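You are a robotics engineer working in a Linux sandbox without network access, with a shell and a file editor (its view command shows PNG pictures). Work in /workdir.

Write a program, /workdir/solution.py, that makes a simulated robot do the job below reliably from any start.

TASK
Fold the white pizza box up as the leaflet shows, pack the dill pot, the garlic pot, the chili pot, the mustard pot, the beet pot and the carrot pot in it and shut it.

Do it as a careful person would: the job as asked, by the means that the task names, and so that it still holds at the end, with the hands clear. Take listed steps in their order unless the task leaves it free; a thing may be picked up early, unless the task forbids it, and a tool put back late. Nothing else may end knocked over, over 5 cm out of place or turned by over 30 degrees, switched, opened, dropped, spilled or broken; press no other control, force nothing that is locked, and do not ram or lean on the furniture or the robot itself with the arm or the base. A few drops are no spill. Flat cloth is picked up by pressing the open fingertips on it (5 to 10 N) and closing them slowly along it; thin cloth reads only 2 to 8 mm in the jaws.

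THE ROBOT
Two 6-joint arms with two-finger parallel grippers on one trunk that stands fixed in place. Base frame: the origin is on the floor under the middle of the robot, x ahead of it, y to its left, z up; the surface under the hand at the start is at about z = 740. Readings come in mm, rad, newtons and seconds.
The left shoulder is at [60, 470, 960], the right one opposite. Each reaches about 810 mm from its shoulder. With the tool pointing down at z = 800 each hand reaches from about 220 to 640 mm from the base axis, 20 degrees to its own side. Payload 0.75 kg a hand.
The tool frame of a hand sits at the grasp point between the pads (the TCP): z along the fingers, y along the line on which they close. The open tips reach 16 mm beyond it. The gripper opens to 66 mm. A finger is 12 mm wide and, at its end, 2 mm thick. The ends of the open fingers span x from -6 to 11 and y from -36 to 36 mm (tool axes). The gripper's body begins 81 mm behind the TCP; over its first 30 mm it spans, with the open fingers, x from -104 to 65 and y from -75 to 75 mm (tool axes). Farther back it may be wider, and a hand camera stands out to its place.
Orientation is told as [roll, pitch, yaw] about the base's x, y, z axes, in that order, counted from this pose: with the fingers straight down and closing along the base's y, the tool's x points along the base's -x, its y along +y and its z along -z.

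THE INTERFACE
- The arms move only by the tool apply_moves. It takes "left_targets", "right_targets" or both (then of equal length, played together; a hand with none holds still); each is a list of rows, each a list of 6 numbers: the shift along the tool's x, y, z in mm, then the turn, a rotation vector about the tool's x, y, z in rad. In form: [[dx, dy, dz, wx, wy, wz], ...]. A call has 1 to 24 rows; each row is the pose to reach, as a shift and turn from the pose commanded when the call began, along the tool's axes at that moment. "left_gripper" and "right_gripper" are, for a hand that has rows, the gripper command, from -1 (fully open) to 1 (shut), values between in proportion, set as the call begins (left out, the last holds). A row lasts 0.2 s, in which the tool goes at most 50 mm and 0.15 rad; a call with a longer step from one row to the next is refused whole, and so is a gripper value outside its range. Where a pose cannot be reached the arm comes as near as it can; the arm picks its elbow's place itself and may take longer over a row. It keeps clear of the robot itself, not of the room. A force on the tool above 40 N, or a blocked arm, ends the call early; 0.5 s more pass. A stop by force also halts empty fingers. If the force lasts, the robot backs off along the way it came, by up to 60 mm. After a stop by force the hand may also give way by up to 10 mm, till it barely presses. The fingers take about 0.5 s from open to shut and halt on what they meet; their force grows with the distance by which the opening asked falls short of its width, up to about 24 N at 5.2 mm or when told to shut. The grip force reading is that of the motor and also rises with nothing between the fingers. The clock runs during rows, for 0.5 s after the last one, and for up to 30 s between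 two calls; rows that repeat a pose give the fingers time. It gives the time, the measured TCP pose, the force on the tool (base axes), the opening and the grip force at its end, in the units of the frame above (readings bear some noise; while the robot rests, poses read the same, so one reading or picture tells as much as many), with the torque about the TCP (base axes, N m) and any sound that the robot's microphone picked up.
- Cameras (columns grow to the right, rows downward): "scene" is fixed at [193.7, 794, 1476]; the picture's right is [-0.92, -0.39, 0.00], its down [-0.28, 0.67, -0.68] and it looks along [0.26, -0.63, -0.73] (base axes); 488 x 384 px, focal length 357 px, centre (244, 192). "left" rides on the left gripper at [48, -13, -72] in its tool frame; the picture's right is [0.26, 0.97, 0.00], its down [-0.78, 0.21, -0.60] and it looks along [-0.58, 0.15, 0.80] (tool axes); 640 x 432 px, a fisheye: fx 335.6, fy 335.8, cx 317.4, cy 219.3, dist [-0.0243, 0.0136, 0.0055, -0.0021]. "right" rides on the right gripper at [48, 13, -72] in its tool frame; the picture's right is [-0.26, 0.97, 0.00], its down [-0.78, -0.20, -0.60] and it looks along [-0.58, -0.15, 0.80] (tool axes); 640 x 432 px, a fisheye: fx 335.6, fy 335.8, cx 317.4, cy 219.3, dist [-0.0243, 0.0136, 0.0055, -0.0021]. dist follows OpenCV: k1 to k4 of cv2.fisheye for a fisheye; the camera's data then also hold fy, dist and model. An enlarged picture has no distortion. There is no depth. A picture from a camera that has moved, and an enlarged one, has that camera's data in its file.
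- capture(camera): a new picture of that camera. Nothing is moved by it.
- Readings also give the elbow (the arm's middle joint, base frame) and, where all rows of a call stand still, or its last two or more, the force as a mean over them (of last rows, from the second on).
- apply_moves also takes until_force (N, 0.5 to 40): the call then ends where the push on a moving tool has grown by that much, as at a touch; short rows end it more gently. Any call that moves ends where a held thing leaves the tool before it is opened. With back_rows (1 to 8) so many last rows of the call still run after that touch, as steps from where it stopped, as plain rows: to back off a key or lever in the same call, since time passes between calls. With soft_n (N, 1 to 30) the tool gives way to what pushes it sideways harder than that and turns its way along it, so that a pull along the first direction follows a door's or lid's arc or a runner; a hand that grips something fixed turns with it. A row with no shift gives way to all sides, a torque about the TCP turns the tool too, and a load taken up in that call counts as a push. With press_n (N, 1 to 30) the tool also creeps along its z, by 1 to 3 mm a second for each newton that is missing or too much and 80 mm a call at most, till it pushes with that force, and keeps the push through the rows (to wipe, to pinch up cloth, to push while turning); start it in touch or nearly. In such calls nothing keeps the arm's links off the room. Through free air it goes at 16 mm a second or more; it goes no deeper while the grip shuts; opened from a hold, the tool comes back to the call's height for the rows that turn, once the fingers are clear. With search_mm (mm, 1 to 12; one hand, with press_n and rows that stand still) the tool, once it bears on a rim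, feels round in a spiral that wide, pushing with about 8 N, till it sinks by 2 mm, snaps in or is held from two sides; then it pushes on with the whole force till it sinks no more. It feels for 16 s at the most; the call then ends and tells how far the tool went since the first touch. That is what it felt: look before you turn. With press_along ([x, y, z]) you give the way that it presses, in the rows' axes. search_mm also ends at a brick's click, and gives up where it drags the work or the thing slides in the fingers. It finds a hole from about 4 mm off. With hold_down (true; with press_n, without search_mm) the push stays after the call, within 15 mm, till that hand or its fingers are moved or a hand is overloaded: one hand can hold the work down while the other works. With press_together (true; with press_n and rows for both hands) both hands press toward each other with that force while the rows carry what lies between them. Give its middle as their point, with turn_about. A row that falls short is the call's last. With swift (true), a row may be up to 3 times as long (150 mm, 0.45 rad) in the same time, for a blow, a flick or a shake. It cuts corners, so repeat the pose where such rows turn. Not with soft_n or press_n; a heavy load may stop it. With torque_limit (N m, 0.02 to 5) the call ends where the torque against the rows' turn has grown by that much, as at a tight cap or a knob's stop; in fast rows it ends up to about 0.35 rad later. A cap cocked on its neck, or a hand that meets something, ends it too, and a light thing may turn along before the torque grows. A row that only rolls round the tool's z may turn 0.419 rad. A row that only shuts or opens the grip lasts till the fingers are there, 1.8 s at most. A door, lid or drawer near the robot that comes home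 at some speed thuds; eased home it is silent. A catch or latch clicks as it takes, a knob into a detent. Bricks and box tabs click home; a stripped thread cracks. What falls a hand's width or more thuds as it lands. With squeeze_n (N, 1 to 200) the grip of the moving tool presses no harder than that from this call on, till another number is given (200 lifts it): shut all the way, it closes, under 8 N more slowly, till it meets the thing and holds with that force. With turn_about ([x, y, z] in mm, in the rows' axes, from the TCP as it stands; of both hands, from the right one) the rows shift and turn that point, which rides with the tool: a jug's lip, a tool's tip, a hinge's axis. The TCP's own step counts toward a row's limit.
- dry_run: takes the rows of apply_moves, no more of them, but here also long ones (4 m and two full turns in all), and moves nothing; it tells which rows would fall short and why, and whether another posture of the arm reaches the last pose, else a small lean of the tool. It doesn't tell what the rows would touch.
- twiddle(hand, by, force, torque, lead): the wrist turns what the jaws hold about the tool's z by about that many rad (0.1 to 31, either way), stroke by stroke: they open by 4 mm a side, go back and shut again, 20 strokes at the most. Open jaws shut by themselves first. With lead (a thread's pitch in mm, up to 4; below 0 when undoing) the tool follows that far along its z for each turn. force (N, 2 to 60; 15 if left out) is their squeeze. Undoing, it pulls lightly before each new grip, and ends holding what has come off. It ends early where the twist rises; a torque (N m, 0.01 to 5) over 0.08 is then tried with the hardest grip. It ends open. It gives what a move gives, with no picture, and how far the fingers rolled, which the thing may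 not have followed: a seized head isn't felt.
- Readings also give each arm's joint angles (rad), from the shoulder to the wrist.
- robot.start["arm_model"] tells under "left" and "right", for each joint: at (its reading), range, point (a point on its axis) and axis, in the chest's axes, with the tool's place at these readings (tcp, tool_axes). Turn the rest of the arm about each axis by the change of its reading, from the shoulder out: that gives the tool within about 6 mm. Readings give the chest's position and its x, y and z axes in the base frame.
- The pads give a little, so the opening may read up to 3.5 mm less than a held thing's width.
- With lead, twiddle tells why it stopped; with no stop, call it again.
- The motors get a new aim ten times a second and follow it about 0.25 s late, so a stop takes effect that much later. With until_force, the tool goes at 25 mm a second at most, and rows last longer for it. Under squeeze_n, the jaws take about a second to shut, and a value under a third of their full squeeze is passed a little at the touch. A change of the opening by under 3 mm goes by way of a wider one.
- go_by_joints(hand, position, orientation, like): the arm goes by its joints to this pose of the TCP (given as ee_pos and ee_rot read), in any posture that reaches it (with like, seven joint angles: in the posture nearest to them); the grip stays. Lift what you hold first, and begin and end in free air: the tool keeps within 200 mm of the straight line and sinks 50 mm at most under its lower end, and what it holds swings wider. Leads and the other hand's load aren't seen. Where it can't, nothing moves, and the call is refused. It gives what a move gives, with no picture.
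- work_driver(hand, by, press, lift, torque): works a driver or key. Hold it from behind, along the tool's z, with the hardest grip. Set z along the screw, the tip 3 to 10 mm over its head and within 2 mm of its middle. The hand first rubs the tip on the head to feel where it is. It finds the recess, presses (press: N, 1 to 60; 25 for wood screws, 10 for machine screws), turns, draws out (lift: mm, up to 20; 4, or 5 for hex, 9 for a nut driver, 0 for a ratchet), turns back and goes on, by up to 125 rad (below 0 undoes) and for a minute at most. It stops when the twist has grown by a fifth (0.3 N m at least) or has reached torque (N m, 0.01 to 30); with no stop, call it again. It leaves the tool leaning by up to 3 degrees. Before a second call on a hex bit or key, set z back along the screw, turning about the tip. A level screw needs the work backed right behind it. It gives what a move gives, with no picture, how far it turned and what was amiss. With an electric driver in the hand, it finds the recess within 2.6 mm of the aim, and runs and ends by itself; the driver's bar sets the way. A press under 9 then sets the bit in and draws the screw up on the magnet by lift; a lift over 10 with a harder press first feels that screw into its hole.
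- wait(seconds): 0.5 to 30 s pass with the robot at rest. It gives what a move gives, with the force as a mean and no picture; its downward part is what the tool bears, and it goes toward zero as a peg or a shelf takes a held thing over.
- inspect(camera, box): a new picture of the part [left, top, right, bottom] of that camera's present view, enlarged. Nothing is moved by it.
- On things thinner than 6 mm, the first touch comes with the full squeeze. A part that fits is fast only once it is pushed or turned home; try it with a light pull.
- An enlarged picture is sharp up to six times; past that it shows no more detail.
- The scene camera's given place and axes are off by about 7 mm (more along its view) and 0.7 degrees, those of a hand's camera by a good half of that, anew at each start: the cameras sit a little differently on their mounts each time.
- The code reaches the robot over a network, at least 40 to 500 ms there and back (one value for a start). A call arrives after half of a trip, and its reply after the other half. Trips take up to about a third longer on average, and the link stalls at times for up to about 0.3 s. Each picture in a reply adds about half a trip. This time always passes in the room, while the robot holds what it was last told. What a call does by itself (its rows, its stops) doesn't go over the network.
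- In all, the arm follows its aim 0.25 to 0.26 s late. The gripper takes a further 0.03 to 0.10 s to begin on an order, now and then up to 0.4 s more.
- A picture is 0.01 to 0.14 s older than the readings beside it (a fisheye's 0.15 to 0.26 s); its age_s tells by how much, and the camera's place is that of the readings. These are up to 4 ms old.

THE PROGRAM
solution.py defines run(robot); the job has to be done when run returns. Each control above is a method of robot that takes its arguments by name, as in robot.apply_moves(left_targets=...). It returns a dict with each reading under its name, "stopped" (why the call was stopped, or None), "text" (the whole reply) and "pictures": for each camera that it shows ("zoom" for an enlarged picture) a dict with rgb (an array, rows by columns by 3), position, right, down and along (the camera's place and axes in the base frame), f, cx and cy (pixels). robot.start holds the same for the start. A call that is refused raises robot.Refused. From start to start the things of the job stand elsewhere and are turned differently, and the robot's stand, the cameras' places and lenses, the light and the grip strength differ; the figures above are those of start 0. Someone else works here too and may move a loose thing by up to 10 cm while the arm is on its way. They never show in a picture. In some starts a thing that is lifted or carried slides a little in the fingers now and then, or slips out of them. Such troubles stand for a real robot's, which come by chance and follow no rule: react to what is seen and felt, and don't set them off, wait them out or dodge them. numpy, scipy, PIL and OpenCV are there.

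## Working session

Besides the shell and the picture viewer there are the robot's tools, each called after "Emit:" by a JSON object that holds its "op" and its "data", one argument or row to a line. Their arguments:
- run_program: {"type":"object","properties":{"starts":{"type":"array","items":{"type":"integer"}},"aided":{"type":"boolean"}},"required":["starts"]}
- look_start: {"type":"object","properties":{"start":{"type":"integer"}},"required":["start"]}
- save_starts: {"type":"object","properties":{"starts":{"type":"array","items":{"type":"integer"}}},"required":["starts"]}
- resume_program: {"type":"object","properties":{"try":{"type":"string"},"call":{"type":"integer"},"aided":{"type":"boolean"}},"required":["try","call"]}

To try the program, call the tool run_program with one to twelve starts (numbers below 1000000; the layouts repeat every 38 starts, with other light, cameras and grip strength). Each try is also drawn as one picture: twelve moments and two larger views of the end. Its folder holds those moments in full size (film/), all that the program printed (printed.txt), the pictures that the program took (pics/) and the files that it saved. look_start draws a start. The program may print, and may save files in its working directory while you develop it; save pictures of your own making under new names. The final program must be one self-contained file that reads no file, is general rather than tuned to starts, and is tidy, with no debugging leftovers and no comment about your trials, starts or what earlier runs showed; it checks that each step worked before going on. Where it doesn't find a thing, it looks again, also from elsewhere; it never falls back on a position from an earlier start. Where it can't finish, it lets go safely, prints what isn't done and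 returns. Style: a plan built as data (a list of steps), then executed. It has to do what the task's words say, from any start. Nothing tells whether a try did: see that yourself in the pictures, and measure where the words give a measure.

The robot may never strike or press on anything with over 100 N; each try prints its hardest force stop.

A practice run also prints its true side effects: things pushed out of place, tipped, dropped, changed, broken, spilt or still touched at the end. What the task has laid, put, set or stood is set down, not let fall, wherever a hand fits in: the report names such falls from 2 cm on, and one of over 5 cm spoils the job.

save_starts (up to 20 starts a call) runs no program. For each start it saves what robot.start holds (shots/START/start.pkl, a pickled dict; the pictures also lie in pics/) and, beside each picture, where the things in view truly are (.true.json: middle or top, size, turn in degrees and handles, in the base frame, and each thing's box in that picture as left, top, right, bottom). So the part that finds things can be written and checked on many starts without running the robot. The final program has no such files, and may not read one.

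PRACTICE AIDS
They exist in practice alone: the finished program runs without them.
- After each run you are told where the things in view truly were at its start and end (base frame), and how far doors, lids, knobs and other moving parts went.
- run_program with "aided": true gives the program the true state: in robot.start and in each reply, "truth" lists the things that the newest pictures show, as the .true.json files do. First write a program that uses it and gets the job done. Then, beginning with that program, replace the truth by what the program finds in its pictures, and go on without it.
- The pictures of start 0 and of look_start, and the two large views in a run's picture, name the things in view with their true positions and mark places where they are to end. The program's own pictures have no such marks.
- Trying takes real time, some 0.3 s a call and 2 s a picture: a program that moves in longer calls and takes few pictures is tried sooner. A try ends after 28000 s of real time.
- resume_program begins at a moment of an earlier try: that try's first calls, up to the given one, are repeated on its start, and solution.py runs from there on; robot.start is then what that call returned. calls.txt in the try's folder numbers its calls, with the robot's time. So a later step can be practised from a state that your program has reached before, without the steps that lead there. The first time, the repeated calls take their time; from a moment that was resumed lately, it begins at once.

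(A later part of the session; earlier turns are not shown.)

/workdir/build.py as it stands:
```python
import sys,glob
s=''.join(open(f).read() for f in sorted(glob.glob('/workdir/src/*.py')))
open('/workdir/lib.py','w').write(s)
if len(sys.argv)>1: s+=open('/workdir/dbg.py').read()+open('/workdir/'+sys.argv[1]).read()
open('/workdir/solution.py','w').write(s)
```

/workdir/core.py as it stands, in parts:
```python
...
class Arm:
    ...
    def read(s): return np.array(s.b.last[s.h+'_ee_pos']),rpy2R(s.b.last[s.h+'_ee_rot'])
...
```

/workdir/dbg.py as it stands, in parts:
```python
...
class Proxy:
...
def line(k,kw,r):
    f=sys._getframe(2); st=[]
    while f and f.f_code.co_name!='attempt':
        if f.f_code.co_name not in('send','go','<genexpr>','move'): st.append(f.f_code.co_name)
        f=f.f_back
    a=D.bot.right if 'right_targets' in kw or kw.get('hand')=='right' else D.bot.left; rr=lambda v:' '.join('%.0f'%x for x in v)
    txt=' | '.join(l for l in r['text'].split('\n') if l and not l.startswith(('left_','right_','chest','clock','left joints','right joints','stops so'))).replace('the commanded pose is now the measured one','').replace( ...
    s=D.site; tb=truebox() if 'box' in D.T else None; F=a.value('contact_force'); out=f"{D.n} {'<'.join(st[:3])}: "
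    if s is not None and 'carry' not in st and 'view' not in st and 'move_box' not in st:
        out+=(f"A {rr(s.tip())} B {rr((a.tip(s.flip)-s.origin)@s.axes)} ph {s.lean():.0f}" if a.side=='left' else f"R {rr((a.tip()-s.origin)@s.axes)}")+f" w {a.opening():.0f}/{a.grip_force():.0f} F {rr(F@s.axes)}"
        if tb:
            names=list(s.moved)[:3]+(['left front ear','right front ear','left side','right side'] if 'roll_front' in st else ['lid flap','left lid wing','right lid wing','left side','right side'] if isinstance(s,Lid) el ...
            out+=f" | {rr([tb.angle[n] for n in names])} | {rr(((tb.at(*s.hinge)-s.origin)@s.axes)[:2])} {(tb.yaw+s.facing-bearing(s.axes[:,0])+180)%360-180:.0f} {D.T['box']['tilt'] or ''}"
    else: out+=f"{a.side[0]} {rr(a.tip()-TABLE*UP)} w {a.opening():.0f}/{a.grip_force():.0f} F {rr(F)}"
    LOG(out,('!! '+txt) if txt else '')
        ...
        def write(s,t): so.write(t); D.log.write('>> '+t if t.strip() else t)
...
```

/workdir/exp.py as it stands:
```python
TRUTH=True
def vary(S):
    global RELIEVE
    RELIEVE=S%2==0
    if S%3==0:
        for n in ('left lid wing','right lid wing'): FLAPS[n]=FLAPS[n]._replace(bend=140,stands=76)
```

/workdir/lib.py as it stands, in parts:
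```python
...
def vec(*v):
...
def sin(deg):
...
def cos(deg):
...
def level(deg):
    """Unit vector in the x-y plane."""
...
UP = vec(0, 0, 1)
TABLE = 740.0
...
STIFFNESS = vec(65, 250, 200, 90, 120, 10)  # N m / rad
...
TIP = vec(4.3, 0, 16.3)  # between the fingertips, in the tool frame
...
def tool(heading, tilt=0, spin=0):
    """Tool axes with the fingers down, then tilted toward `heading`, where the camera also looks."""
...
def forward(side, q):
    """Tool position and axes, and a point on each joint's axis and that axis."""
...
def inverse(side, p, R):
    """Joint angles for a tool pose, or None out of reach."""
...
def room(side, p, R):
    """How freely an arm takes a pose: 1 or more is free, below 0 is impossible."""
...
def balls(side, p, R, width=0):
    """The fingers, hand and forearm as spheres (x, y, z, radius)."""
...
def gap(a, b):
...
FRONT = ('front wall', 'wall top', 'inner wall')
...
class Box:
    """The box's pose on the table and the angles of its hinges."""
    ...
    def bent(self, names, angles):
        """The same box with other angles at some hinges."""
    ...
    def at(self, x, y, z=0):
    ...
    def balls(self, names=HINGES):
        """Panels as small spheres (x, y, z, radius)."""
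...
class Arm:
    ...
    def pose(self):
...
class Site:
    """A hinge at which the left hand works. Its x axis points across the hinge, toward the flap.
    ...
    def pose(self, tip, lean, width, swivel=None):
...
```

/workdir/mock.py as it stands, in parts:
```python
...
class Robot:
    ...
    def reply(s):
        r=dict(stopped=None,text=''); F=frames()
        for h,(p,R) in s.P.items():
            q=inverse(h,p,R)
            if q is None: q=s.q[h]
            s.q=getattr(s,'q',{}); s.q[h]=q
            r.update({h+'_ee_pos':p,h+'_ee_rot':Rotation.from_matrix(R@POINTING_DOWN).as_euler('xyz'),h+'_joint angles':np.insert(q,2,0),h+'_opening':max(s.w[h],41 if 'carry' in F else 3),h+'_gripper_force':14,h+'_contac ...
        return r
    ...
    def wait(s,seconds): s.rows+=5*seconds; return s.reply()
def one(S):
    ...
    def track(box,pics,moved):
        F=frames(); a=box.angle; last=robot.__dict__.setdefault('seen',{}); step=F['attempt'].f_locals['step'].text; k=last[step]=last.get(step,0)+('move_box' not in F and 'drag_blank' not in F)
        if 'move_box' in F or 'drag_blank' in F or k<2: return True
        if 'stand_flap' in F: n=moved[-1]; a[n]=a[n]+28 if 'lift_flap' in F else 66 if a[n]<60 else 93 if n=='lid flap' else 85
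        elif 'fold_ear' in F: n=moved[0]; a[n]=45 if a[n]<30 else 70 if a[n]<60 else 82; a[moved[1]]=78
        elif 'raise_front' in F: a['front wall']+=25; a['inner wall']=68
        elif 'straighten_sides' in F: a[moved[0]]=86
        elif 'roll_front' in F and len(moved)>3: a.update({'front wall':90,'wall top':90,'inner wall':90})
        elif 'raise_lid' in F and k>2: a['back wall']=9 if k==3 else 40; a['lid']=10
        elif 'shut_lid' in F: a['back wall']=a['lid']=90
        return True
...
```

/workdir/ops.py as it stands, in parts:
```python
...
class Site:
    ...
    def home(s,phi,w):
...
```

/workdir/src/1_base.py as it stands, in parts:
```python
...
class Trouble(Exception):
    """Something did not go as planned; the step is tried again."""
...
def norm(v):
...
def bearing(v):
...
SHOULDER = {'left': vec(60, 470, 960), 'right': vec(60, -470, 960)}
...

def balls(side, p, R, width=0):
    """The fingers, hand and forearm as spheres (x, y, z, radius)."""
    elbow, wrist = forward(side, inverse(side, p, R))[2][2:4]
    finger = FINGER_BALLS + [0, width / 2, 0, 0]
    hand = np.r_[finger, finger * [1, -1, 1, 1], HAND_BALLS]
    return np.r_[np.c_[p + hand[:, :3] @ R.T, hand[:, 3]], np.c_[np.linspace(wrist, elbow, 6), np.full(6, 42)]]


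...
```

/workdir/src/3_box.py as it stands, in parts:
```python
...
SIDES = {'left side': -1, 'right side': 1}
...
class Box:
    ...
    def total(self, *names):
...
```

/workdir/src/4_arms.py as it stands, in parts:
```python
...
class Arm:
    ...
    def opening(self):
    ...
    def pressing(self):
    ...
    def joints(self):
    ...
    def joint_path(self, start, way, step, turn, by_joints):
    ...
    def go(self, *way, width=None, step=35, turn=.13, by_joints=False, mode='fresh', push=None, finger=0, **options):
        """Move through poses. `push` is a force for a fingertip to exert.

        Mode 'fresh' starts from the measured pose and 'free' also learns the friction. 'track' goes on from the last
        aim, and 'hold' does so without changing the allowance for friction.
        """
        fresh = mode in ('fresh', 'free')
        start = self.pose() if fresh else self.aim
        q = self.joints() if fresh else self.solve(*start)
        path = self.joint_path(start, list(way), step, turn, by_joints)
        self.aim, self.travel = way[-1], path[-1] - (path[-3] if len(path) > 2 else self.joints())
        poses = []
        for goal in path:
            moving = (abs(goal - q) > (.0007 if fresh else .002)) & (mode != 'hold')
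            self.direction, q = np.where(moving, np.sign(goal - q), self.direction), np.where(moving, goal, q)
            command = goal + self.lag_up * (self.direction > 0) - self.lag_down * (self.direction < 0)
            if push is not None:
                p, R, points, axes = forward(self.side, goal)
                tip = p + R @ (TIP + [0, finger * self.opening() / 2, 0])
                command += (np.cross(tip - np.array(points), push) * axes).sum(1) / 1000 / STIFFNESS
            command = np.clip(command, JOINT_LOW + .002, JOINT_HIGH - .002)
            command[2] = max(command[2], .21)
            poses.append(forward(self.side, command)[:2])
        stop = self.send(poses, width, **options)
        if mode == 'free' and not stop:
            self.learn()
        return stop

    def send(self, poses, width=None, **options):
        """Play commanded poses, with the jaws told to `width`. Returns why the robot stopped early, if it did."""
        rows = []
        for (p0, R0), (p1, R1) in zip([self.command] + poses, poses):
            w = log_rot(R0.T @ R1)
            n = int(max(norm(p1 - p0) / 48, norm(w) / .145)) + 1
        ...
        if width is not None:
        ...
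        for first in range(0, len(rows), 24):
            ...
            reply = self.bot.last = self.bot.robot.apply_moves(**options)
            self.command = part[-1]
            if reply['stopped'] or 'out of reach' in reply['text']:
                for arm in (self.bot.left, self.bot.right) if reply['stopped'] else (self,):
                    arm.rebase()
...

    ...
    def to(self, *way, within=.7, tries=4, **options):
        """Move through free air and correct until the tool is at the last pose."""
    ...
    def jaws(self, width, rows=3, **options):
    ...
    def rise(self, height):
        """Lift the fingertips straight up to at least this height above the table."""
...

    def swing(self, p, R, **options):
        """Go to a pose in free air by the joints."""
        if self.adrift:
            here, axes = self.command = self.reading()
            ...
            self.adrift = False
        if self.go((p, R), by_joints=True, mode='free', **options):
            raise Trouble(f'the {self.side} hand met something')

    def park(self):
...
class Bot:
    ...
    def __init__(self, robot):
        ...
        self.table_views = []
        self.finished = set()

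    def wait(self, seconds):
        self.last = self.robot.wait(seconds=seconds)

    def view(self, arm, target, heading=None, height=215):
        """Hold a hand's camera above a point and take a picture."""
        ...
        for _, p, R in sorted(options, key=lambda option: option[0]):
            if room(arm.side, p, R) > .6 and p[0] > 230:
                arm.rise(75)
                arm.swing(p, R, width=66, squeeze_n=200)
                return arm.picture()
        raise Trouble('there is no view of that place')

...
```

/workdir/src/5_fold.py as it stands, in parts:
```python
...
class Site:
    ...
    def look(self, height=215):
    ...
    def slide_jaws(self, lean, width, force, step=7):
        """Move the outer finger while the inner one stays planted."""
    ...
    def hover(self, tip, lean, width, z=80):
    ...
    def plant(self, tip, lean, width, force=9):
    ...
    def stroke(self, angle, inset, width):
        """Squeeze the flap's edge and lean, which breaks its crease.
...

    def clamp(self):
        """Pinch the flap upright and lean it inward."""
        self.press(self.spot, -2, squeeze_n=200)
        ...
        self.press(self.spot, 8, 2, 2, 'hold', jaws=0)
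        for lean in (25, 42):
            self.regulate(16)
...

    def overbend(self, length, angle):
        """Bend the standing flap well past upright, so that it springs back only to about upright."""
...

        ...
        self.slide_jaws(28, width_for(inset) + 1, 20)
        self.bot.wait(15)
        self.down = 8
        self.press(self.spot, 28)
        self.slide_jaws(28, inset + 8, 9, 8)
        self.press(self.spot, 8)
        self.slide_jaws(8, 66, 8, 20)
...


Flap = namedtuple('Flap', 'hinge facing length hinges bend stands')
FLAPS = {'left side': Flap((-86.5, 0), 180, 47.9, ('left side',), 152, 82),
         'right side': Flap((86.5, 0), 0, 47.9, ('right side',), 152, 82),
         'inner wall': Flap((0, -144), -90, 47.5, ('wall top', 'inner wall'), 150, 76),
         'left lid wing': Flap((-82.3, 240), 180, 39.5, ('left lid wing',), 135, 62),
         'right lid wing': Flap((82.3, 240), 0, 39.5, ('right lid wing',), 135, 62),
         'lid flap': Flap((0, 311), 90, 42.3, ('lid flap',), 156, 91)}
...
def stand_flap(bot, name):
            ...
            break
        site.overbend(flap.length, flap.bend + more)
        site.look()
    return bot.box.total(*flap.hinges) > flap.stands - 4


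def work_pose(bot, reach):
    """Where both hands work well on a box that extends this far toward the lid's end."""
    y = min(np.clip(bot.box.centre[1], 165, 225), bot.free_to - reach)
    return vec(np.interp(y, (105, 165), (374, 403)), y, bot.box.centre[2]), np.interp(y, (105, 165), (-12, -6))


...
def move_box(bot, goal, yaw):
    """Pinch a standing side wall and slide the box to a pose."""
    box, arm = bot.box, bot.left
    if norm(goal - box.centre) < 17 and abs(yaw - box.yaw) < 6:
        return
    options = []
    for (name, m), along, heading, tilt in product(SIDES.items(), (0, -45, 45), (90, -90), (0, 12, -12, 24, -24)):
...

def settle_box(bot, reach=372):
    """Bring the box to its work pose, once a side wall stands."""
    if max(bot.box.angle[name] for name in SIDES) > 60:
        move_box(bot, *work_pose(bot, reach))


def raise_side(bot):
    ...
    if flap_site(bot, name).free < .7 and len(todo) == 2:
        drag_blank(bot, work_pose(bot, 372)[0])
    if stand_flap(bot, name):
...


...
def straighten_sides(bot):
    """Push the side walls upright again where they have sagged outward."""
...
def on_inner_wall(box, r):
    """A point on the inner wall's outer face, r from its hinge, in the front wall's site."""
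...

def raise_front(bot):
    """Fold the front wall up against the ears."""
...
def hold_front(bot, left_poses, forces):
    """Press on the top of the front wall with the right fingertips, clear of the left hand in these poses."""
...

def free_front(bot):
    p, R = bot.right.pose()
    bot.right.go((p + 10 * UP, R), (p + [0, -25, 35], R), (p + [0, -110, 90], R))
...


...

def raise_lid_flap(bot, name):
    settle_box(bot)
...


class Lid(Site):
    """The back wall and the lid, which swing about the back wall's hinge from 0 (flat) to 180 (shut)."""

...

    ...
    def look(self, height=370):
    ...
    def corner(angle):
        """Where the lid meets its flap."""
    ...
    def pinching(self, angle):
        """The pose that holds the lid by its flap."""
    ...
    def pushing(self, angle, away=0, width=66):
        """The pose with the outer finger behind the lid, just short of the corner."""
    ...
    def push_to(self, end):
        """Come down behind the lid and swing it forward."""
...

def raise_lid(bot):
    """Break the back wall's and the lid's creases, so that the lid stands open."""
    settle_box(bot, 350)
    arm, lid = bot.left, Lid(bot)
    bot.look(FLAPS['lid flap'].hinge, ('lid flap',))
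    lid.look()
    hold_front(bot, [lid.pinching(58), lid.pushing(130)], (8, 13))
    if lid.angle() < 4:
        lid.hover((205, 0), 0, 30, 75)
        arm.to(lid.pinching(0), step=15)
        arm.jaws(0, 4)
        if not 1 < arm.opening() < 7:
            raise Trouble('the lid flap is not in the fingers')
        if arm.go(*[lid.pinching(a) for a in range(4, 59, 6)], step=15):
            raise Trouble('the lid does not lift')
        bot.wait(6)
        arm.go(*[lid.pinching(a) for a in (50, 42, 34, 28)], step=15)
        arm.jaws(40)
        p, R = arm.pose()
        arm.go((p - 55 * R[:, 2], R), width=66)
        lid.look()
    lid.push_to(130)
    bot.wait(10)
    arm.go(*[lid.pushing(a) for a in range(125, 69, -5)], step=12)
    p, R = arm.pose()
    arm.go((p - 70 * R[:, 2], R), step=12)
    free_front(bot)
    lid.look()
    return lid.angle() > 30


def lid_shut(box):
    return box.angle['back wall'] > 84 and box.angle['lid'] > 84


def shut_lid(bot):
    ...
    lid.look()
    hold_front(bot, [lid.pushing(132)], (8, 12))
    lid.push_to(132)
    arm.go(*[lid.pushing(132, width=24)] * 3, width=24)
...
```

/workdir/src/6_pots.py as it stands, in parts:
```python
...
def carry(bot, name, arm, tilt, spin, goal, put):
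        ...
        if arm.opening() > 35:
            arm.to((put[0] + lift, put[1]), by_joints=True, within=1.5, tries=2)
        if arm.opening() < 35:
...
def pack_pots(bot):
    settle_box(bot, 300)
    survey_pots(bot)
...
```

```bash
cd /workdir; cat > v/chk4.py <<'E'
import sys; sys.path.insert(0,'/workdir')
from lib import *
class B: pass
ROLL=[(16,72,0,47),(5,63,-3,47),(-4,59,-9,48),(-13,57,-13,48),(-21,56,-13,46),(-28,55,-13,42),(-34,54,-11,39),(-35,46,-6,39),(-35,38,0,38),(-22,15,0,21),(-13,12,0,10)]
res={'top':[],'pinch':[]}
for x,y,yaw,X in product((378,403),(135,165,195),(-10,-2,6),(48,60)):
    bot=B(); bot.left=None; bot.box=box=Box(vec(x,y,740),yaw,{'left side':88,'right side':86,'left front ear':84,'right front ear':84,'left back ear':82,'right back ear':82,'front wall':52,'wall top':5,'inner wall':75})
    keys=[((a,0,z),l,w) for a,z,l,w in ROLL]
    site=Site(bot,(X,-91.7),-90,FRONT,keys,flips=(-1,))
    if site.free<0: continue
    left=np.concatenate([balls('left',*site.pose(*k),k[2]) for k in keys[::2]])
    card=np.concatenate([box.bent(FRONT,a).balls(FRONT) for a in ((52,5,75),(70,5,100),(88,5,90))])
    wall=box.balls(['left side'])
    for kind in res:
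      best=(-9,)
      for al,h,tilt,spin in product((-40,-20,0,20),(0,15,30,45),(48,54,60,66),(90,-90,70,-70,110,-110)) if kind=='top' else product((25,40,55,70),(90,),range(22,54,4),(0,180)):
        R=tool(yaw+h,tilt,spin); p=(box.at(-86.5,al,49)+12*level(yaw+h) if kind=='top' else box.at(-87,al,35))-R@TIP
        sl=np.degrees(np.arctan(np.tan(np.radians(90-tilt-23*abs(sin(spin))))/cos(h))) if kind=='top' else 0
        fr=min(room('right',p+d*UP,R) for d in (-18,0,40))
        if fr>0.1:
            b0=balls('right',p,R); b=np.r_[b0,balls('right',p-15*UP,R)]; g=gap(left,b); c=gap(card,b0)
            if kind=='top': c=min(c,gap(wall,b0[6:]),(b0[6:,2]-b0[6:,3]).min()-740-20)
            best=max(best,(min(fr,(g-12)/20,c/10,site.free,(26-sl)/10),fr,g,c,al,h,tilt,spin,sl))
      res[kind].append((best[0],x,y,yaw,X,site.free,site.tilt,*best[1:]))
for k in res:
  print(k)
  for r in sorted(res[k],reverse=True)[:8]: print(' '.join('%.1f'%v if abs(v)<4 else '%.0f'%v for v in r))
E
python v/chk4.py
```

```text
top
1.0 403 195 6 60 1.0 10 1.2 39 14 -20 45 60 90 10
0.9 403 195 6 48 1.2 10 1.2 29 14 -20 45 60 90 10
0.8 403 165 6 48 1.0 18 1.3 32 8 -40 45 60 90 10
0.8 403 165 6 60 0.8 18 1.3 41 8 -40 45 60 90 10
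0.7 403 135 6 48 0.7 25 0.9 30 8 -40 45 60 110 12
0.6 378 195 6 60 0.8 0.0 0.8 25 20 -20 45 54 70 20
0.5 403 135 6 60 0.5 25 1.5 32 8 -40 45 60 90 10
0.4 378 195 6 48 1.0 0.0 0.4 32 8 -40 45 60 70 12
pinch
-0.0 378 135 -10 48 0.9 10 0.2 12 2.1 70 90 46 0.0 0.0
-0.3 378 165 6 48 1.0 10 0.2 7 -3.3 55 90 46 0.0 0.0
-0.3 378 135 -2.0 60 0.9 18 0.7 5 -1.3 70 90 50 0.0 0.0
-0.3 378 135 -10 60 1.3 18 0.4 5 -1.3 70 90 50 0.0 0.0
-0.4 378 165 -2.0 60 1.1 10 0.3 4 -0.4 40 90 42 0.0 0.0
-0.5 378 165 -10 48 0.8 0.0 0.3 4 -5 40 90 46 0.0 0.0
-0.5 378 165 6 60 1.3 18 0.2 1.3 -3.3 55 90 46 0.0 0.0
-0.5 403 135 -10 60 0.9 18 0.4 1.3 -3.3 55 90 46 0.0 0.0
```

```bash
cd /workdir; for s in 15 21 25 24; do grep -B60 -m1 "hold_front<roll" runs/052_start$s/log.txt | grep TRACK | tail -1 | cut -c1-60; done; cat > v/chk5.py <<'E'
import sys; sys.path.insert(0,'/workdir')
from lib import *
class B: pass
A={'left side':88,'right side':88,'left front ear':89,'right front ear':89,'front wall':90,'wall top':5,'inner wall':90}
def pushed(p,R,F):
    q=inverse('right',p,R); _,_,pts,ax=forward('right',q); tip=p+R@TIP
    return forward('right',q+(np.cross(tip-np.array(pts),-F*UP)*ax).sum(1)/1000/STIFFNESS)[:2]
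for c,yaw in (((400,170),-6),((400,228),-6)):
    bot=B(); bot.left=None; bot.box=box=Box(vec(*c,740),yaw,A)
    site=Site(bot,(40,-91.7),-90,FRONT,[((-31,0,62),-18,38),((20,0,80),5,46)],flips=(-1,))
    others=balls('left',*site.pose((-13,0,9),0,9)); options=[]
    for x, turn, tilt, spin in product((-60, -45, 0, 60), range(-40, 21, 15), (40, 50, 58), range(-120, 121, 30)):
        R = tool(box.yaw + 90 + turn, tilt, spin); p = box.at(x, -76, 50) - R @ TIP
        free = min(room('right', p, R), room('right', p + [0,-50,90], R) + .3)
        if free > 0:
            body = balls('right', p, R)
            if (body[6:, 2] - body[6:, 3]).min() > TABLE + 35:
                options.append((min(free, 1) + min(gap(others, body), 45) / 30 - abs(turn) / 200 - abs(tilt - 50) / 100,x,turn,tilt,spin,free,gap(others,body),p,R))
    for o in sorted(options,key=lambda o:-o[0])[:3]:
        p,R=pushed(*o[-2:],28); b=balls('right',p,R); k=b[:,0].argmin()
        print(c,site.tilt,np.round(o[:7],1),'pushed',(p-o[-2]).round(),'gap %.0f'%gap(others,b),'wrist',b[13].round(),'bracket',b[11].round(),'elbow',b[-1].round())
E
python v/chk5.py
```

```text
975 TRACK 1 True [389.4 230.4] -6.2 ls=84 rs=82 lfe=83 rfe=8
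1046 TRACK 1 True [390.2 234.5] -8.4 ls=84 rs=82 lfe=82 rfe=
983 TRACK 1 True [401.8 171.3] -5.8 ls=86 rs=85 lfe=85 rfe=8
944 TRACK 1 True [395.7 237.8] -8.3 ls=86 rs=83 lfe=84 rfe=8
(400, 170) 10 [  1.6 -60.  -40.   58.   30.    1.5  25.1] pushed [-14. -29. -63.] gap 39 wrist [198. -43. 866.  45.] bracket [321.   5. 886.  32.] elbow [ 143. -214. 1106.   42.]
(400, 170) 10 [  1.5 -60.  -40.   50.   60.    1.4  21.1] pushed [-12. -30. -61.] gap 34 wrist [212. -30. 886.  45.] bracket [344. -30. 867.  32.] elbow [ 147. -218. 1110.   42.]
(400, 170) 10 [  1.4 -60.  -40.   50.  -30.    1.2  17.2] pushed [-11. -29. -61.] gap 52 wrist [209. -25. 887.  45.] bracket [261.  98. 888.  32.] elbow [ 145. -216. 1109.   42.]
(400, 228) 0 [  2.1 -60.  -40.   58.   30.    1.5  42.4] pushed [-11. -31. -72.] gap 54 wrist [199.  15. 856.  45.] bracket [322.  62. 877.  32.] elbow [ 139. -193. 1063.   42.]
(400, 228) 0 [  2.1 -60.  -40.   50.   60.    1.8  38.8] pushed [-10. -33. -72.] gap 48 wrist [213.  29. 877.  45.] bracket [345.  27. 858.  32.] elbow [ 144. -195. 1064.   42.]
(400, 228) 0 [  2.  -60.  -40.   50.  -30.    1.2  34.6] pushed [ -9. -32. -72.] gap 64 wrist [210.  34. 877.  45.] bracket [263. 156. 876.  32.] elbow [ 142. -193. 1061.   42.]
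```

```bash
cd /workdir; cat > v/chk5.py <<'E'
import sys; sys.path.insert(0,'/workdir')
from lib import *
class B: pass
A={'left side':88,'right side':88,'left front ear':89,'right front ear':89,'front wall':90,'wall top':5,'inner wall':90}
def pushed(p,R,F):
    q=inverse('right',p,R); _,_,pts,ax=forward('right',q); tip=p+R@TIP
    return forward('right',q+(np.cross(tip-np.array(pts),-F*UP)*ax).sum(1)/1000/STIFFNESS)[:2]
keys=[((-58,0,8),0,66),((-45,0,66),0,56),((-35,0,40),0,44),((-13,0,9),0,9)]
for c,yaw,X in product(((378,135),(403,165),(403,195),(403,225),(420,195)),(-8,2),(48,)):
    bot=B(); bot.left=None; bot.box=box=Box(vec(*c,740),yaw,A)
    site=Site(bot,(X,-91.7),-90,FRONT,keys+[((-30,0,80),-3,66),((-14,0,3),-3,66)],flips=(-1,))
    others=np.concatenate([balls('left',*site.pose(*k),k[2]) for k in keys]); options=[]
    for x, turn, tilt, spin in product((-66,-52), range(-40, 21, 10), (50, 56, 62, 68), range(-120, 121, 30)):
        R = tool(box.yaw + 90 + turn, tilt, spin); p = box.at(x, -80, 54) - R @ TIP
        sl=np.degrees(np.arctan(np.tan(np.radians(90-tilt-23*abs(sin(spin))))/cos(turn)))
        if room('right',p,R)>0 and sl<26:
            pp=pushed(p,R,26); free=min(room('right', p, R), room('right', p + [0,-50,70], R) + .3,room('right',*pp)+.3)
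            if free<=0: continue
            body = balls('right', p, R); g=min(gap(others,body),gap(others,balls('right',*pp))+10); low=(body[6:, 2] - body[6:, 3]).min()-TABLE
            options.append((min(free,(g-12)/20,(low-30)/10,(27-sl)/12),x,turn,tilt,spin,free,g,low,sl))
    for o in sorted(options,key=lambda o:-o[0])[:2]: print(c,yaw,X,site.tilt,'%.1f'%site.free,' '.join('%.1f'%v if abs(v)<4 else '%.0f'%v for v in o))
E
python v/chk5.py
```

```text
(378, 135) -8 48 10 1.5 0.8 -66 -30 56 60 0.8 32 55 16
(378, 135) -8 48 10 1.5 0.6 -66 -10 62 120 1.4 24 37 8
(378, 135) 2 48 10 1.2 1.1 -66 -40 62 60 1.1 33 43 11
(378, 135) 2 48 10 1.2 0.9 -66 -40 56 90 0.9 32 48 14
(403, 165) -8 48 0 0.9 1.3 -66 -30 62 60 1.8 51 43 9
(403, 165) -8 48 0 0.9 1.3 -52 -40 62 60 1.4 40 43 11
(403, 165) 2 48 10 1.4 1.1 -66 -40 62 60 2.1 33 43 11
(403, 165) 2 48 10 1.4 1.0 -66 -40 56 90 1.1 32 48 14
(403, 195) -8 48 0 1.6 1.3 -66 -30 62 60 1.8 51 43 9
(403, 195) -8 48 0 1.6 1.3 -52 -30 62 60 1.7 39 43 9
(403, 195) 2 48 0 1.3 1.3 -66 -40 62 60 1.8 51 43 11
(403, 195) 2 48 0 1.3 1.3 -52 -40 62 60 1.6 40 43 11
(403, 225) -8 48 0 2.3 1.3 -52 -30 62 60 1.3 39 43 9
(403, 225) -8 48 0 2.3 1.2 -66 -30 62 60 1.2 51 43 9
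(403, 225) 2 48 0 2.0 1.3 -66 -40 62 60 1.4 51 43 11
(403, 225) 2 48 0 2.0 1.3 -52 -40 62 60 1.3 40 43 11
(420, 195) -8 48 0 1.3 1.3 -66 -30 62 60 1.6 51 43 9
(420, 195) -8 48 0 1.3 1.3 -52 -30 62 60 1.5 39 43 9
(420, 195) 2 48 0 0.9 1.3 -66 -40 62 60 1.6 51 43 11
(420, 195) 2 48 0 0.9 1.3 -52 -40 62 -60 1.4 38 43 11
```

```bash
cd /workdir; python - <<'E'
s=open('src/4_arms.py').read()
s=s.replace('''            if push is not None:
                p, R, points, axes = forward(self.side, goal)
                tip = p + R @ (TIP + [0, finger * self.opening() / 2, 0])
                command += (np.cross(tip - np.array(points), push) * axes).sum(1) / 1000 / STIFFNESS
''','''            if push is not None:
                command += strain(self.side, goal, push, finger * self.opening() / 2)
''')
s=s.replace('''            self.command = part[-1]
''','''            self.command = part[-1]
            self.bot.clicks += reply['text'].count('click')
''')
s=s.replace('''    def swing(self, p, R, **options):
        """Go to a pose in free air by the joints."""
''','''    def raised(self, p, R, height):
        """A pose above this one, drawn toward the shoulder if need be; or None."""
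        inward = level(bearing(SHOULDER[self.side] - p))
        options = (vec(*p[:2], max(p[2], TABLE + height)) + k * inward for k in (0, 30, 60, 90))
        return next(((at, R) for at in options if room(self.side, at, R) > .2), None)

    def way_to(self, p, R):
        """Poses that lead to this one without brushing the box or the other arm."""
        other = self.bot.left if self is self.bot.right else self.bot.right
        things = balls(other.side, *other.pose(), other.opening()) + [0, 0, 0, 10]
        if self.bot.box:
            things = np.r_[things, self.bot.box.balls()]
        here, options = self.pose(), []
        for height in (0, 150, 210, 280, 340):
            way = [self.raised(*here, height), self.raised(p, R, height), (p, R)] if height else [(p, R)]
            if all(way):
                path = [self.joints()] + self.joint_path(here, way, 25, .2, True)
                gaps = [gap(things, balls(self.side, *forward(self.side, q + self.offsets)[:2], self.opening()))
                        for q in path]
                options.append((min(gaps), -height, way))
                if min(gaps) > min(12, gaps[0], gaps[-1]) - 2:
                    return way
        return max(options)[2]

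    def swing(self, p, R, **options):
        """Go to a pose in free air by the joints."""
''')
s=s.replace("if self.go((p, R), by_joints=True, mode='free', **options):","if self.go(*self.way_to(p, R), by_joints=True, mode='free', **options):")
s=s.replace('''        self.finished = set()
''','''        self.finished = set()
        self.clicks = 0
''')
s=s.replace('''        self.last = self.robot.wait(seconds=seconds)
''','''        self.last = self.robot.wait(seconds=seconds)
        self.clicks += self.last['text'].count('click')
''')
s=s.replace('''            if room(arm.side, p, R) > .6 and p[0] > 230:
                arm.rise(75)
''','''            if room(arm.side, p, R) > .6 and p[0] > 230:
                if self.box and gap(self.box.balls(), balls(arm.side, p, R, 66)) < 20:
                    continue
                arm.rise(75)
''')
open('src/4_arms.py','w').write(s)

s=open('src/1_base.py').read()
s=s.replace('''def balls(side, p, R, width=0):
    """The fingers, hand and forearm as spheres (x, y, z, radius)."""
    elbow, wrist = forward(side, inverse(side, p, R))[2][2:4]
''','''def strain(side, q, push, across=0):
    """How far the joints have to be aimed beyond their place for a fingertip to exert a force."""
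    p, R, points, axes = forward(side, q)
    return (np.cross(p + R @ (TIP + [0, across, 0]) - np.array(points), push) * axes).sum(1) / 1000 / STIFFNESS


def balls(side, p, R, width=0):
    """The fingers, hand and forearm as spheres (x, y, z, radius)."""
    elbow, wrist = forward(side, inverse(side, p, R))[2][2:4]
''')
open('src/1_base.py','w').write(s)

s=open('src/5_fold.py').read()
s=s.replace('''        self.bot.wait(15)
        self.down = 8
        self.press(self.spot, 28)
        self.slide_jaws(28, inset + 8, 9, 8)
''','''        self.bot.wait(15)
        self.down = 15
        self.slide_jaws(28, inset + 8, 14, 8)
''')
s=s.replace("('left side',), 152, 82)","('left side',), 152, 80)").replace("('right side',), 152, 82)","('right side',), 152, 80)")
s=s.replace('''            break
        site.overbend(flap.length, flap.bend + more)
''','''            break
        if settle_box(bot):
            site.look()
        site.overbend(flap.length, flap.bend + more)
''')
s=s.replace('''    y = min(np.clip(bot.box.centre[1], 165, 225), bot.free_to - reach)
    return vec(np.interp(y, (105, 165), (374, 403)), y, bot.box.centre[2]), np.interp(y, (105, 165), (-12, -6))
''','''    y = min(np.clip(bot.box.centre[1], 165, 225), bot.free_to - reach, farthest)
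    x = np.interp(y, (105, 165, 225), (374, 403, 415))
    return vec(x, y, bot.box.centre[2]), np.interp(y, (105, 165), (-12, -6))
''').replace("def work_pose(bot, reach):","def work_pose(bot, reach=372, farthest=225):")
s=s.replace('''    """Pinch a standing side wall and slide the box to a pose."""
    box, arm = bot.box, bot.left
    if norm(goal - box.centre) < 17 and abs(yaw - box.yaw) < 6:
        return
''','''    """Pinch a standing side wall and slide the box to a pose."""
    box, arm = bot.box, bot.left
''')
s=s.replace('''def settle_box(bot, reach=372):
    """Bring the box to its work pose, once a side wall stands."""
    if max(bot.box.angle[name] for name in SIDES) > 60:
        move_box(bot, *work_pose(bot, reach))
''','''def settle_box(bot, reach=372, farthest=225):
    """Bring the box to its work pose, once a side wall stands. Returns whether it was moved."""
    box, (goal, yaw) = bot.box, work_pose(bot, reach, farthest)
    if max(box.angle[name] for name in SIDES) < 60 or (norm(goal - box.centre) < 17 and abs(yaw - box.yaw) < 6):
        return False
    move_box(bot, goal, yaw)
    return True
''').replace("work_pose(bot, 372)","work_pose(bot)")
a=s.index('def raise_front(bot):'); b=s.index('def raise_lid_flap(')
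s=s[:a]+'''def prop_front(site):
    """Plant the inner finger on the base and push the front wall upright with the outer one."""
    box, arm = site.box, site.arm
    for _ in range(6):
        ridge, edge = on_inner_wall(box, 0)[0], on_inner_wall(box, 47)[0]
        if box.angle['front wall'] > 38:
            x = max(ridge - 61, min(ridge + edge - 66, -28) / 2)
            site.hover((x, 0), -2.5, 66, 100)
            arm.go(site.pose((x, 0, 12), -2.5, 66), step=15)
            site.plant((x, 0, 3), 0, 66, 25)
            site.down = 16
            break
        inset = min(14, 63 - max(ridge + 1, edge - 5))
        site.hover((8 - inset, 0), -2.5, 66, 95)
        arm.go(site.pose((8 - inset, 0, 45), -2.5, 66), site.pose((-inset, 0, 12), -2.5, 66), step=15)
        if site.stroke(box.angle['front wall'], inset, 66):
            break
        arm.rise(95)
        site.look()
    else:
        raise Trouble('the front wall does not come up')
    site.press(site.spot, -2, squeeze_n=200)
    site.slide_jaws(-2, min(22 - min(site.spot[0], -14), arm.opening()), 16)
    site.press(site.spot, 40, turn=.08)
    site.slide_jaws(40, 25.3 - .819 * site.tip()[0], 16)


def raise_front(bot):
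    """Fold the front wall up against the ears."""
    settle_box(bot)
    site = Site(bot, (0, -91.7), -90, FRONT)
    site.look()
    prop_front(site)
    bot.wait(15)
    site.slide_jaws(40, 66, 9, 12)
    site.leave(((-45, 0, 55), 40, 66), ((-25, 0, 100), 10, 66))
    site.moved = FRONT + tuple(SIDES)
    site.look()
    return bot.box.angle['front wall'] > 42


class Hold:
    """The right hand's shut fingertips, which press on the box and keep it still while the left hand works."""

    def __init__(self, bot, poses, force, left_poses, card=None):
        """Take the pose that is freest and keeps farthest from the left hand and from the card."""
        self.arm, self.push = bot.right, 0
        left = np.concatenate([balls('left', *pose, 50) for pose in left_poses])
        options = []
        for p, R in poses:
            if min(room('right', p, R), room('right', *self.above(p, R))) > .1:
                q = inverse('right', p, R)
                aim = forward('right', q + strain('right', q, -force * UP))[:2]
                margins = [room('right', p, R), room('right', *aim) + .3]
                if min(margins) > 0:
                    body = balls('right', p, R)
                    margins.append((min(gap(left, body), gap(left, balls('right', *aim)) + 10) - 8) / 24)
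                    margins.append(2 if card is None else (gap(card, body) + 2) / 10)
                    options.append((min(margins) + np.minimum(margins, 2).mean() / 5, p, R))
        if not options:
            raise Trouble('the right hand cannot reach the box')
        self.pose = p, R = max(options, key=lambda option: option[0])[1:]
        self.arm.swing(*self.above(p, R), width=0, squeeze_n=200)
        self.arm.to((p + 45 * UP, R), (p + 16 * UP, R), step=20, within=1.2, tries=3)
        self.arm.go((p + 3 * UP, R), step=3)

    @staticmethod
    def above(p, R):
        return p + 60 * UP - 40 * R[:, 2], R

    @classmethod
    def on_front(cls, bot, height, force, left_poses):
        """The fingers lie nearly level across the top of the front wall."""
        box, poses = bot.box, []
        for x, turn, (tilt, spin) in product((-64, -52), range(-40, 1, 10), ((62, 60), (56, 90), (62, -60), (62, 120))):
            R = tool(box.yaw + 90 + turn, tilt, spin)
            poses.append((box.at(x, -78, height) - R @ TIP, R))
        return cls(bot, poses, force, left_poses)

    @classmethod
    def on_base(cls, bot, force, left_poses, card):
        box, poses = bot.box, []
        for y, turn, tilt, spin in product((-26, -34), (-30, -15, 0), (18, 24, 30, 36), (0, 90, 135, 180, -135, -90)):
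            R = tool(box.yaw + 90 + turn, tilt, spin)
            poses.append((box.at(-35, y, 3) - R @ TIP, R))
        return cls(bot, poses, force, left_poses, card)

    def press(self, force, forward_push=0):
        """Bring the downward push to about this force."""
        for _ in range(5):
            missing = force - self.arm.pressing()
            if self.push and abs(missing) < 3.5:
                return
            self.push = np.clip(self.push + np.clip(.75 * missing, -15, 9), 2, force + 4)
            push = forward_push * self.arm.bot.box.axes()[:, 1] - self.push * UP
            if self.arm.go(self.pose, mode='hold', push=push):
                self.push *= .7
                self.arm.go(self.pose, push=-self.push * UP)
                return

    def leave(self):
        self.arm.go(self.pose, mode='hold')
        p, R = self.arm.pose()
        self.arm.go((p + 12 * UP, R), (p + 45 * UP, R), self.above(p, R), step=20)
        self.arm.park()


# The inner fingertip (x, z), the lean and the jaws' width: out from under the inner wall and onto it; then round it.
ROLL_OVER = [(-18, 10, 40, 66), (-40, 10, 25, 66), (-57, 14, 0, 66), (-57, 66, 0, 66)]
ROLL_DOWN = [(-33, 62, 0, 48), (-33, 48, 0, 44), (-34, 37, 0, 40)]
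ROLL_PINCH = [(-33, 30, 0, 35), (-31, 24, 0, 31), (-27, 19, 0, 26), (-22, 15, 0, 21), (-18, 13, 0, 15), (-13, 12, 0, 10)]
KEEP = 9


def front_locked(box):
    return box.angle['front wall'] > 84 and box.total('wall top', 'inner wall') > 168


def roll_front(bot):
    """Roll the inner wall over the ears and press its tabs home."""
    settle_box(bot)
    straighten_sides(bot)
    box, arm = bot.box, bot.left
    keys = [((x, 0, z), lean, width) for x, z, lean, width in ROLL_OVER + ROLL_DOWN[::2] + ROLL_PINCH[-1:]]
    site = Site(bot, (48, -91.7), -90, FRONT, keys + [((-20, 0, 100), -3, 66)], flips=(-1,))
    site.look()
    if front_locked(box):
        return True
    prop_front(site)
    box.centre = box.centre + site.axes @ ((site.here() - site.spot) * [1, 1, 0])
    box.angle['front wall'], clicks = 90, bot.clicks
    site.origin = box.at(*site.hinge)
    hold = Hold.on_front(bot, 55, 28, [site.pose(*key) for key in keys])
    site.spot = site.here()
    hold.press(20, 3)
    site.slide_jaws(40, 66, 9, 15)
    arm.go(*[site.pose((x, 0, z), lean, width) for x, z, lean, width in ROLL_OVER], step=15)
    for x, z, lean, width in ROLL_DOWN:
        arm.go(site.pose((x, 0, z), lean, width), step=6, width=width)
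    hold.press(KEEP, 2)
    for x, z, lean, width in ROLL_PINCH:
        site.down = 7
        site.press((x, 0, z), lean, width, 2, jaws=width)
        if site.tip()[2] > z + 18:
            raise Trouble('the inner wall does not fold down')
    arm.jaws(0)
    if not 6 < arm.opening() < 13:
        raise Trouble('the inner wall is not in the fingers')
    for force, width in ((24, 9), (31, 9), (31, 13), (31, 0), (12, 14), (33, 14), (33, 0), (33, 10), (33, 13)):
        if bot.clicks > clicks:
            break
        hold.press(force, 2)
        arm.jaws(width, squeeze_n=16)
    hold.leave()
    width = 30 if bot.clicks > clicks else 66
    site.spot = site.here(site.tip()[2])
    arm.go(*[site.pose(site.spot + [-.7 * (width - 15), 0, 2], 0, width)] * 3, width=width, squeeze_n=200)
    site.leave(((-.7 * (width - 15), 0, 90), 0, width))
    if bot.clicks > clicks:
        box.angle.update(dict.fromkeys(FRONT, 90))
    site.moved = FRONT + tuple(SIDES)
    site.look()
    return front_locked(box)


'''+s[b:]
a=s.index('def raise_lid(bot):'); b=s.index('def lid_shut(')
s=s[:a]+'''def raise_lid(bot):
    """Break the back wall's and the lid's creases, so that the lid stands open."""
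    settle_box(bot, 350, 150)
    box, arm, lid = bot.box, bot.left, Lid(bot)
    bot.look(FLAPS['lid flap'].hinge, ('lid flap',))
    lid.look()
    card = box.bent(('back wall', 'lid'), (90, LID_BEND - 90)).balls()
    hold = Hold.on_base(bot, 22, [lid.pinching(58), lid.pushing(LID_BEND)], card)
    hold.press(22)
    if lid.angle() < 4:
        lid.hover((208, 0), 0, 30, 75)
        arm.to(lid.pose(lid.corner(0) + [-13, 0, 13], 0, 30), step=15)
        arm.go(*[lid.pinching(0)] * 3, width=0)
        if not 1 < arm.opening() < 7:
            raise Trouble('the lid flap is not in the fingers')
        if arm.go(*[lid.pinching(a) for a in range(4, 59, 6)], step=15):
            raise Trouble('the lid does not lift')
        bot.wait(6)
        arm.go(*[lid.pinching(a) for a in (50, 42, 34, 28)], step=15)
        arm.jaws(40)
        p, R = arm.pose()
        arm.go((p - 55 * R[:, 2], R), width=66)
        lid.look()
    lid.push_to(LID_BEND)
    bot.wait(20)
    arm.go(*[lid.pushing(a) for a in range(LID_BEND - 5, 49, -5)], step=12)
    p, R = arm.pose()
    arm.go((p - 70 * R[:, 2], R), step=12)
    box.angle.update({'back wall': 45, 'lid': 15})
    hold.leave()
    lid.look()
    return box.angle['back wall'] > 25


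'''+s[b:]
s=s.replace("class Lid(Site):","LID_BEND = 124\n\n\nclass Lid(Site):")
s=s.replace('''    hold_front(bot, [lid.pushing(132)], (8, 12))
''','''    hold = Hold.on_front(bot, 50, 12, [lid.pushing(132)])
    hold.press(12)
''').replace('''    free_front(bot)
    for angle in (140''','''    hold.leave()
    for angle in (140''')
open('src/5_fold.py','w').write(s)
s=open('src/6_pots.py').read()
s=s.replace("work_pose(bot, 372)","work_pose(bot)").replace("settle_box(bot, 300)","settle_box(bot, 300, 165)")
s=s.replace("arm.to((put[0] + lift, put[1]), by_joints=True, within=1.5, tries=2)","arm.swing(put[0] + lift, put[1])")
open('src/6_pots.py','w').write(s)
open('exp.py','w').write('''TRUTH=True
def vary(S):
    global KEEP
    KEEP=(9,20)[S%2]
    for n in ('left lid wing','right lid wing'): FLAPS[n]=FLAPS[n]._replace(**[dict(stands=50),dict(bend=120,stands=62),dict(bend=135,stands=66)][S%3])
''')
s=open('mock.py').read()
s=s.replace("max(s.w[h],41 if 'carry' in F else 3)","max(s.w[h],41 if 'carry' in F else 8 if 'roll_front' in F and 'move_box' not in F else 3)").replace("[0,0,0 if 'roll_front' in F else 15]","[0,0,15]")
s=s.replace("        if 'move_box' in F or 'drag_blank' in F or k<2: return True","        if 'move_box' in F or 'drag_blank' in F or k<2: return True\n        if 'stand_flap' in F and a[moved[-1]]>60 and F['stand_flap'].f_lineno<F['stand_flap'].f_code.co_firstlineno+14: return True")
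open('mock.py','w').write(s)
E
grep -n "def stand_flap" -A20 src/5_fold.py | head -22; python build.py exp.py && python mock.py 0 7 21 31 25 13
```

```text
208:def stand_flap(bot, name):
209-    """Fold a flat flap up so that it stays up."""
210-    flap, site = FLAPS[name], flap_site(bot, name)
211-    site.look()
212-    if bot.box.total(*flap.hinges) < 56:
213-        site.lift_flap(flap.length)
214-        site.clamp()
215-        site.look()
216-    for more in (0, 5, 10):
217-        angle = bot.box.total(*flap.hinges)
218-        if not 50 < angle < flap.stands:
219-            break
220-        if settle_box(bot):
221-            site.look()
222-        site.overbend(flap.length, flap.bend + more)
223-        site.look()
224-    return bot.box.total(*flap.hinges) > flap.stands - 4
225-
226-
227-def work_pose(bot, reach=372, farthest=225):
228-    """Where both hands work well on a box that extends this far toward the lid's end."""
The box is folded, packed and shut.
0 calls 1102 pics 92 sim 2188 gap 34 ['roll_front', 'attempt'] r20 r0 r0 l0> r0 l0> r0 l0> r0 l0> r0 l0> r0 l0> 18s
The box is folded, packed and shut.
7 calls 1114 pics 92 sim 2242 gap 34 ['roll_front', 'attempt'] l10 l28 r20 l0> r0 l0> r0 l0> r0 l0> r10 l0> r36 l0> 21s
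The box is folded, packed and shut.
21 calls 1134 pics 94 sim 2272 gap 34 ['roll_front', 'attempt'] r20 r10 r20 r20 l36 l0> r0 l0> r0 l0> r0 l0> r20 l0> r0 l0> 22s
The box is folded, packed and shut.
31 calls 1132 pics 94 sim 2282 gap 19 ['roll_front', 'attempt'] r0 r0 l0> r0 l0> r0 l0> r20 l0> r0 l0> r28 l0> 19s
  few views right 3
The box is folded, packed and shut.
25 calls 1090 pics 88 sim 2205 gap 19 ['roll_front', 'attempt'] r0 r0 l0> r0 l0> r0 l0> r0 l0> r0 l0> r36 l0> 18s
The box is folded, packed and shut.
13 calls 1086 pics 89 sim 2172 gap 19 ['roll_front', 'attempt'] r10 r0 l0> r0 l0> r0 l0> r0 l0> r0 l0> r0 l0> 17s
```

```bash
cd /workdir; for s in 25 21; do awk '/^== fold up the right lid/{on=1} /^== fold up the back/{on=0} on&&/TRACK/' runs/052_start$s/log.txt | grep -o "llw.*\|rlw.*" | sed 's/  0.0s//' | uniq | tr '\n' ';'; echo; done
```

```text
rlw=22;rlw=42;rlw=74;llw=16 rlw=73;llw=36 rlw=73;llw=73 rlw=73;llw=73 rlw=73 lf=26;llw=73 rlw=73 lf=29;llw=73 rlw=73 lf=46;llw=73 rlw=73 lf=73;llw=73 rlw=73 lf=95;
rlw=10;rlw=31;rlw=35;rlw=74;rlw=75;rlw=79;llw=11 rlw=79;llw=32 rlw=79;llw=73 rlw=79;llw=84 rlw=78;llw=84 rlw=78 lf=5;llw=84 rlw=78 lf=28;llw=84 rlw=78 lf=34;llw=84 rlw=78 lf=73;llw=84 rlw=78 lf=94;
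```

```bash
cd /workdir; python - <<'E'
s=open('src/5_fold.py').read()
s=s.replace('''    def clamp(self):
        """Pinch the flap upright and lean it inward."""''','''    def clamp(self, most):
        """Pinch the flap upright and lean it inward."""''').replace("for lean in (25, 42):","for lean in (.6 * most, most):")
s=s.replace("Flap = namedtuple('Flap', 'hinge facing length hinges bend stands')","Flap = namedtuple('Flap', 'hinge facing length hinges bend stands lean', defaults=(42,))").replace("site.clamp()","site.clamp(flap.lean)")
open('src/5_fold.py','w').write(s)
open('exp.py','w').write('''TRUTH=True
def vary(S):
    global KEEP
    KEEP=(9,20)[S%2]
    for n in ('left lid wing','right lid wing'): FLAPS[n]=FLAPS[n]._replace(stands=50,lean=(18,30,42)[S%3])
''')
s=open('dbg.py').read()
s=s.replace("['lid flap','left lid wing','right lid wing','left side','right side'] if isinstance(s,Lid)","['lid flap','left lid wing','right lid wing','left side','right side','left back ear','right back ear','front wall'] if isinstance(s,Lid)")
open('dbg.py','w').write(s)
E
python build.py exp.py && python mock.py 4
```

```text
The box is folded, packed and shut.
4 calls 1081 pics 89 sim 2178 gap 19 ['roll_front', 'attempt'] r0 l0> r0 l0> r0 l0> r0 l0> r20 l0> r10 l0> 16s
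```

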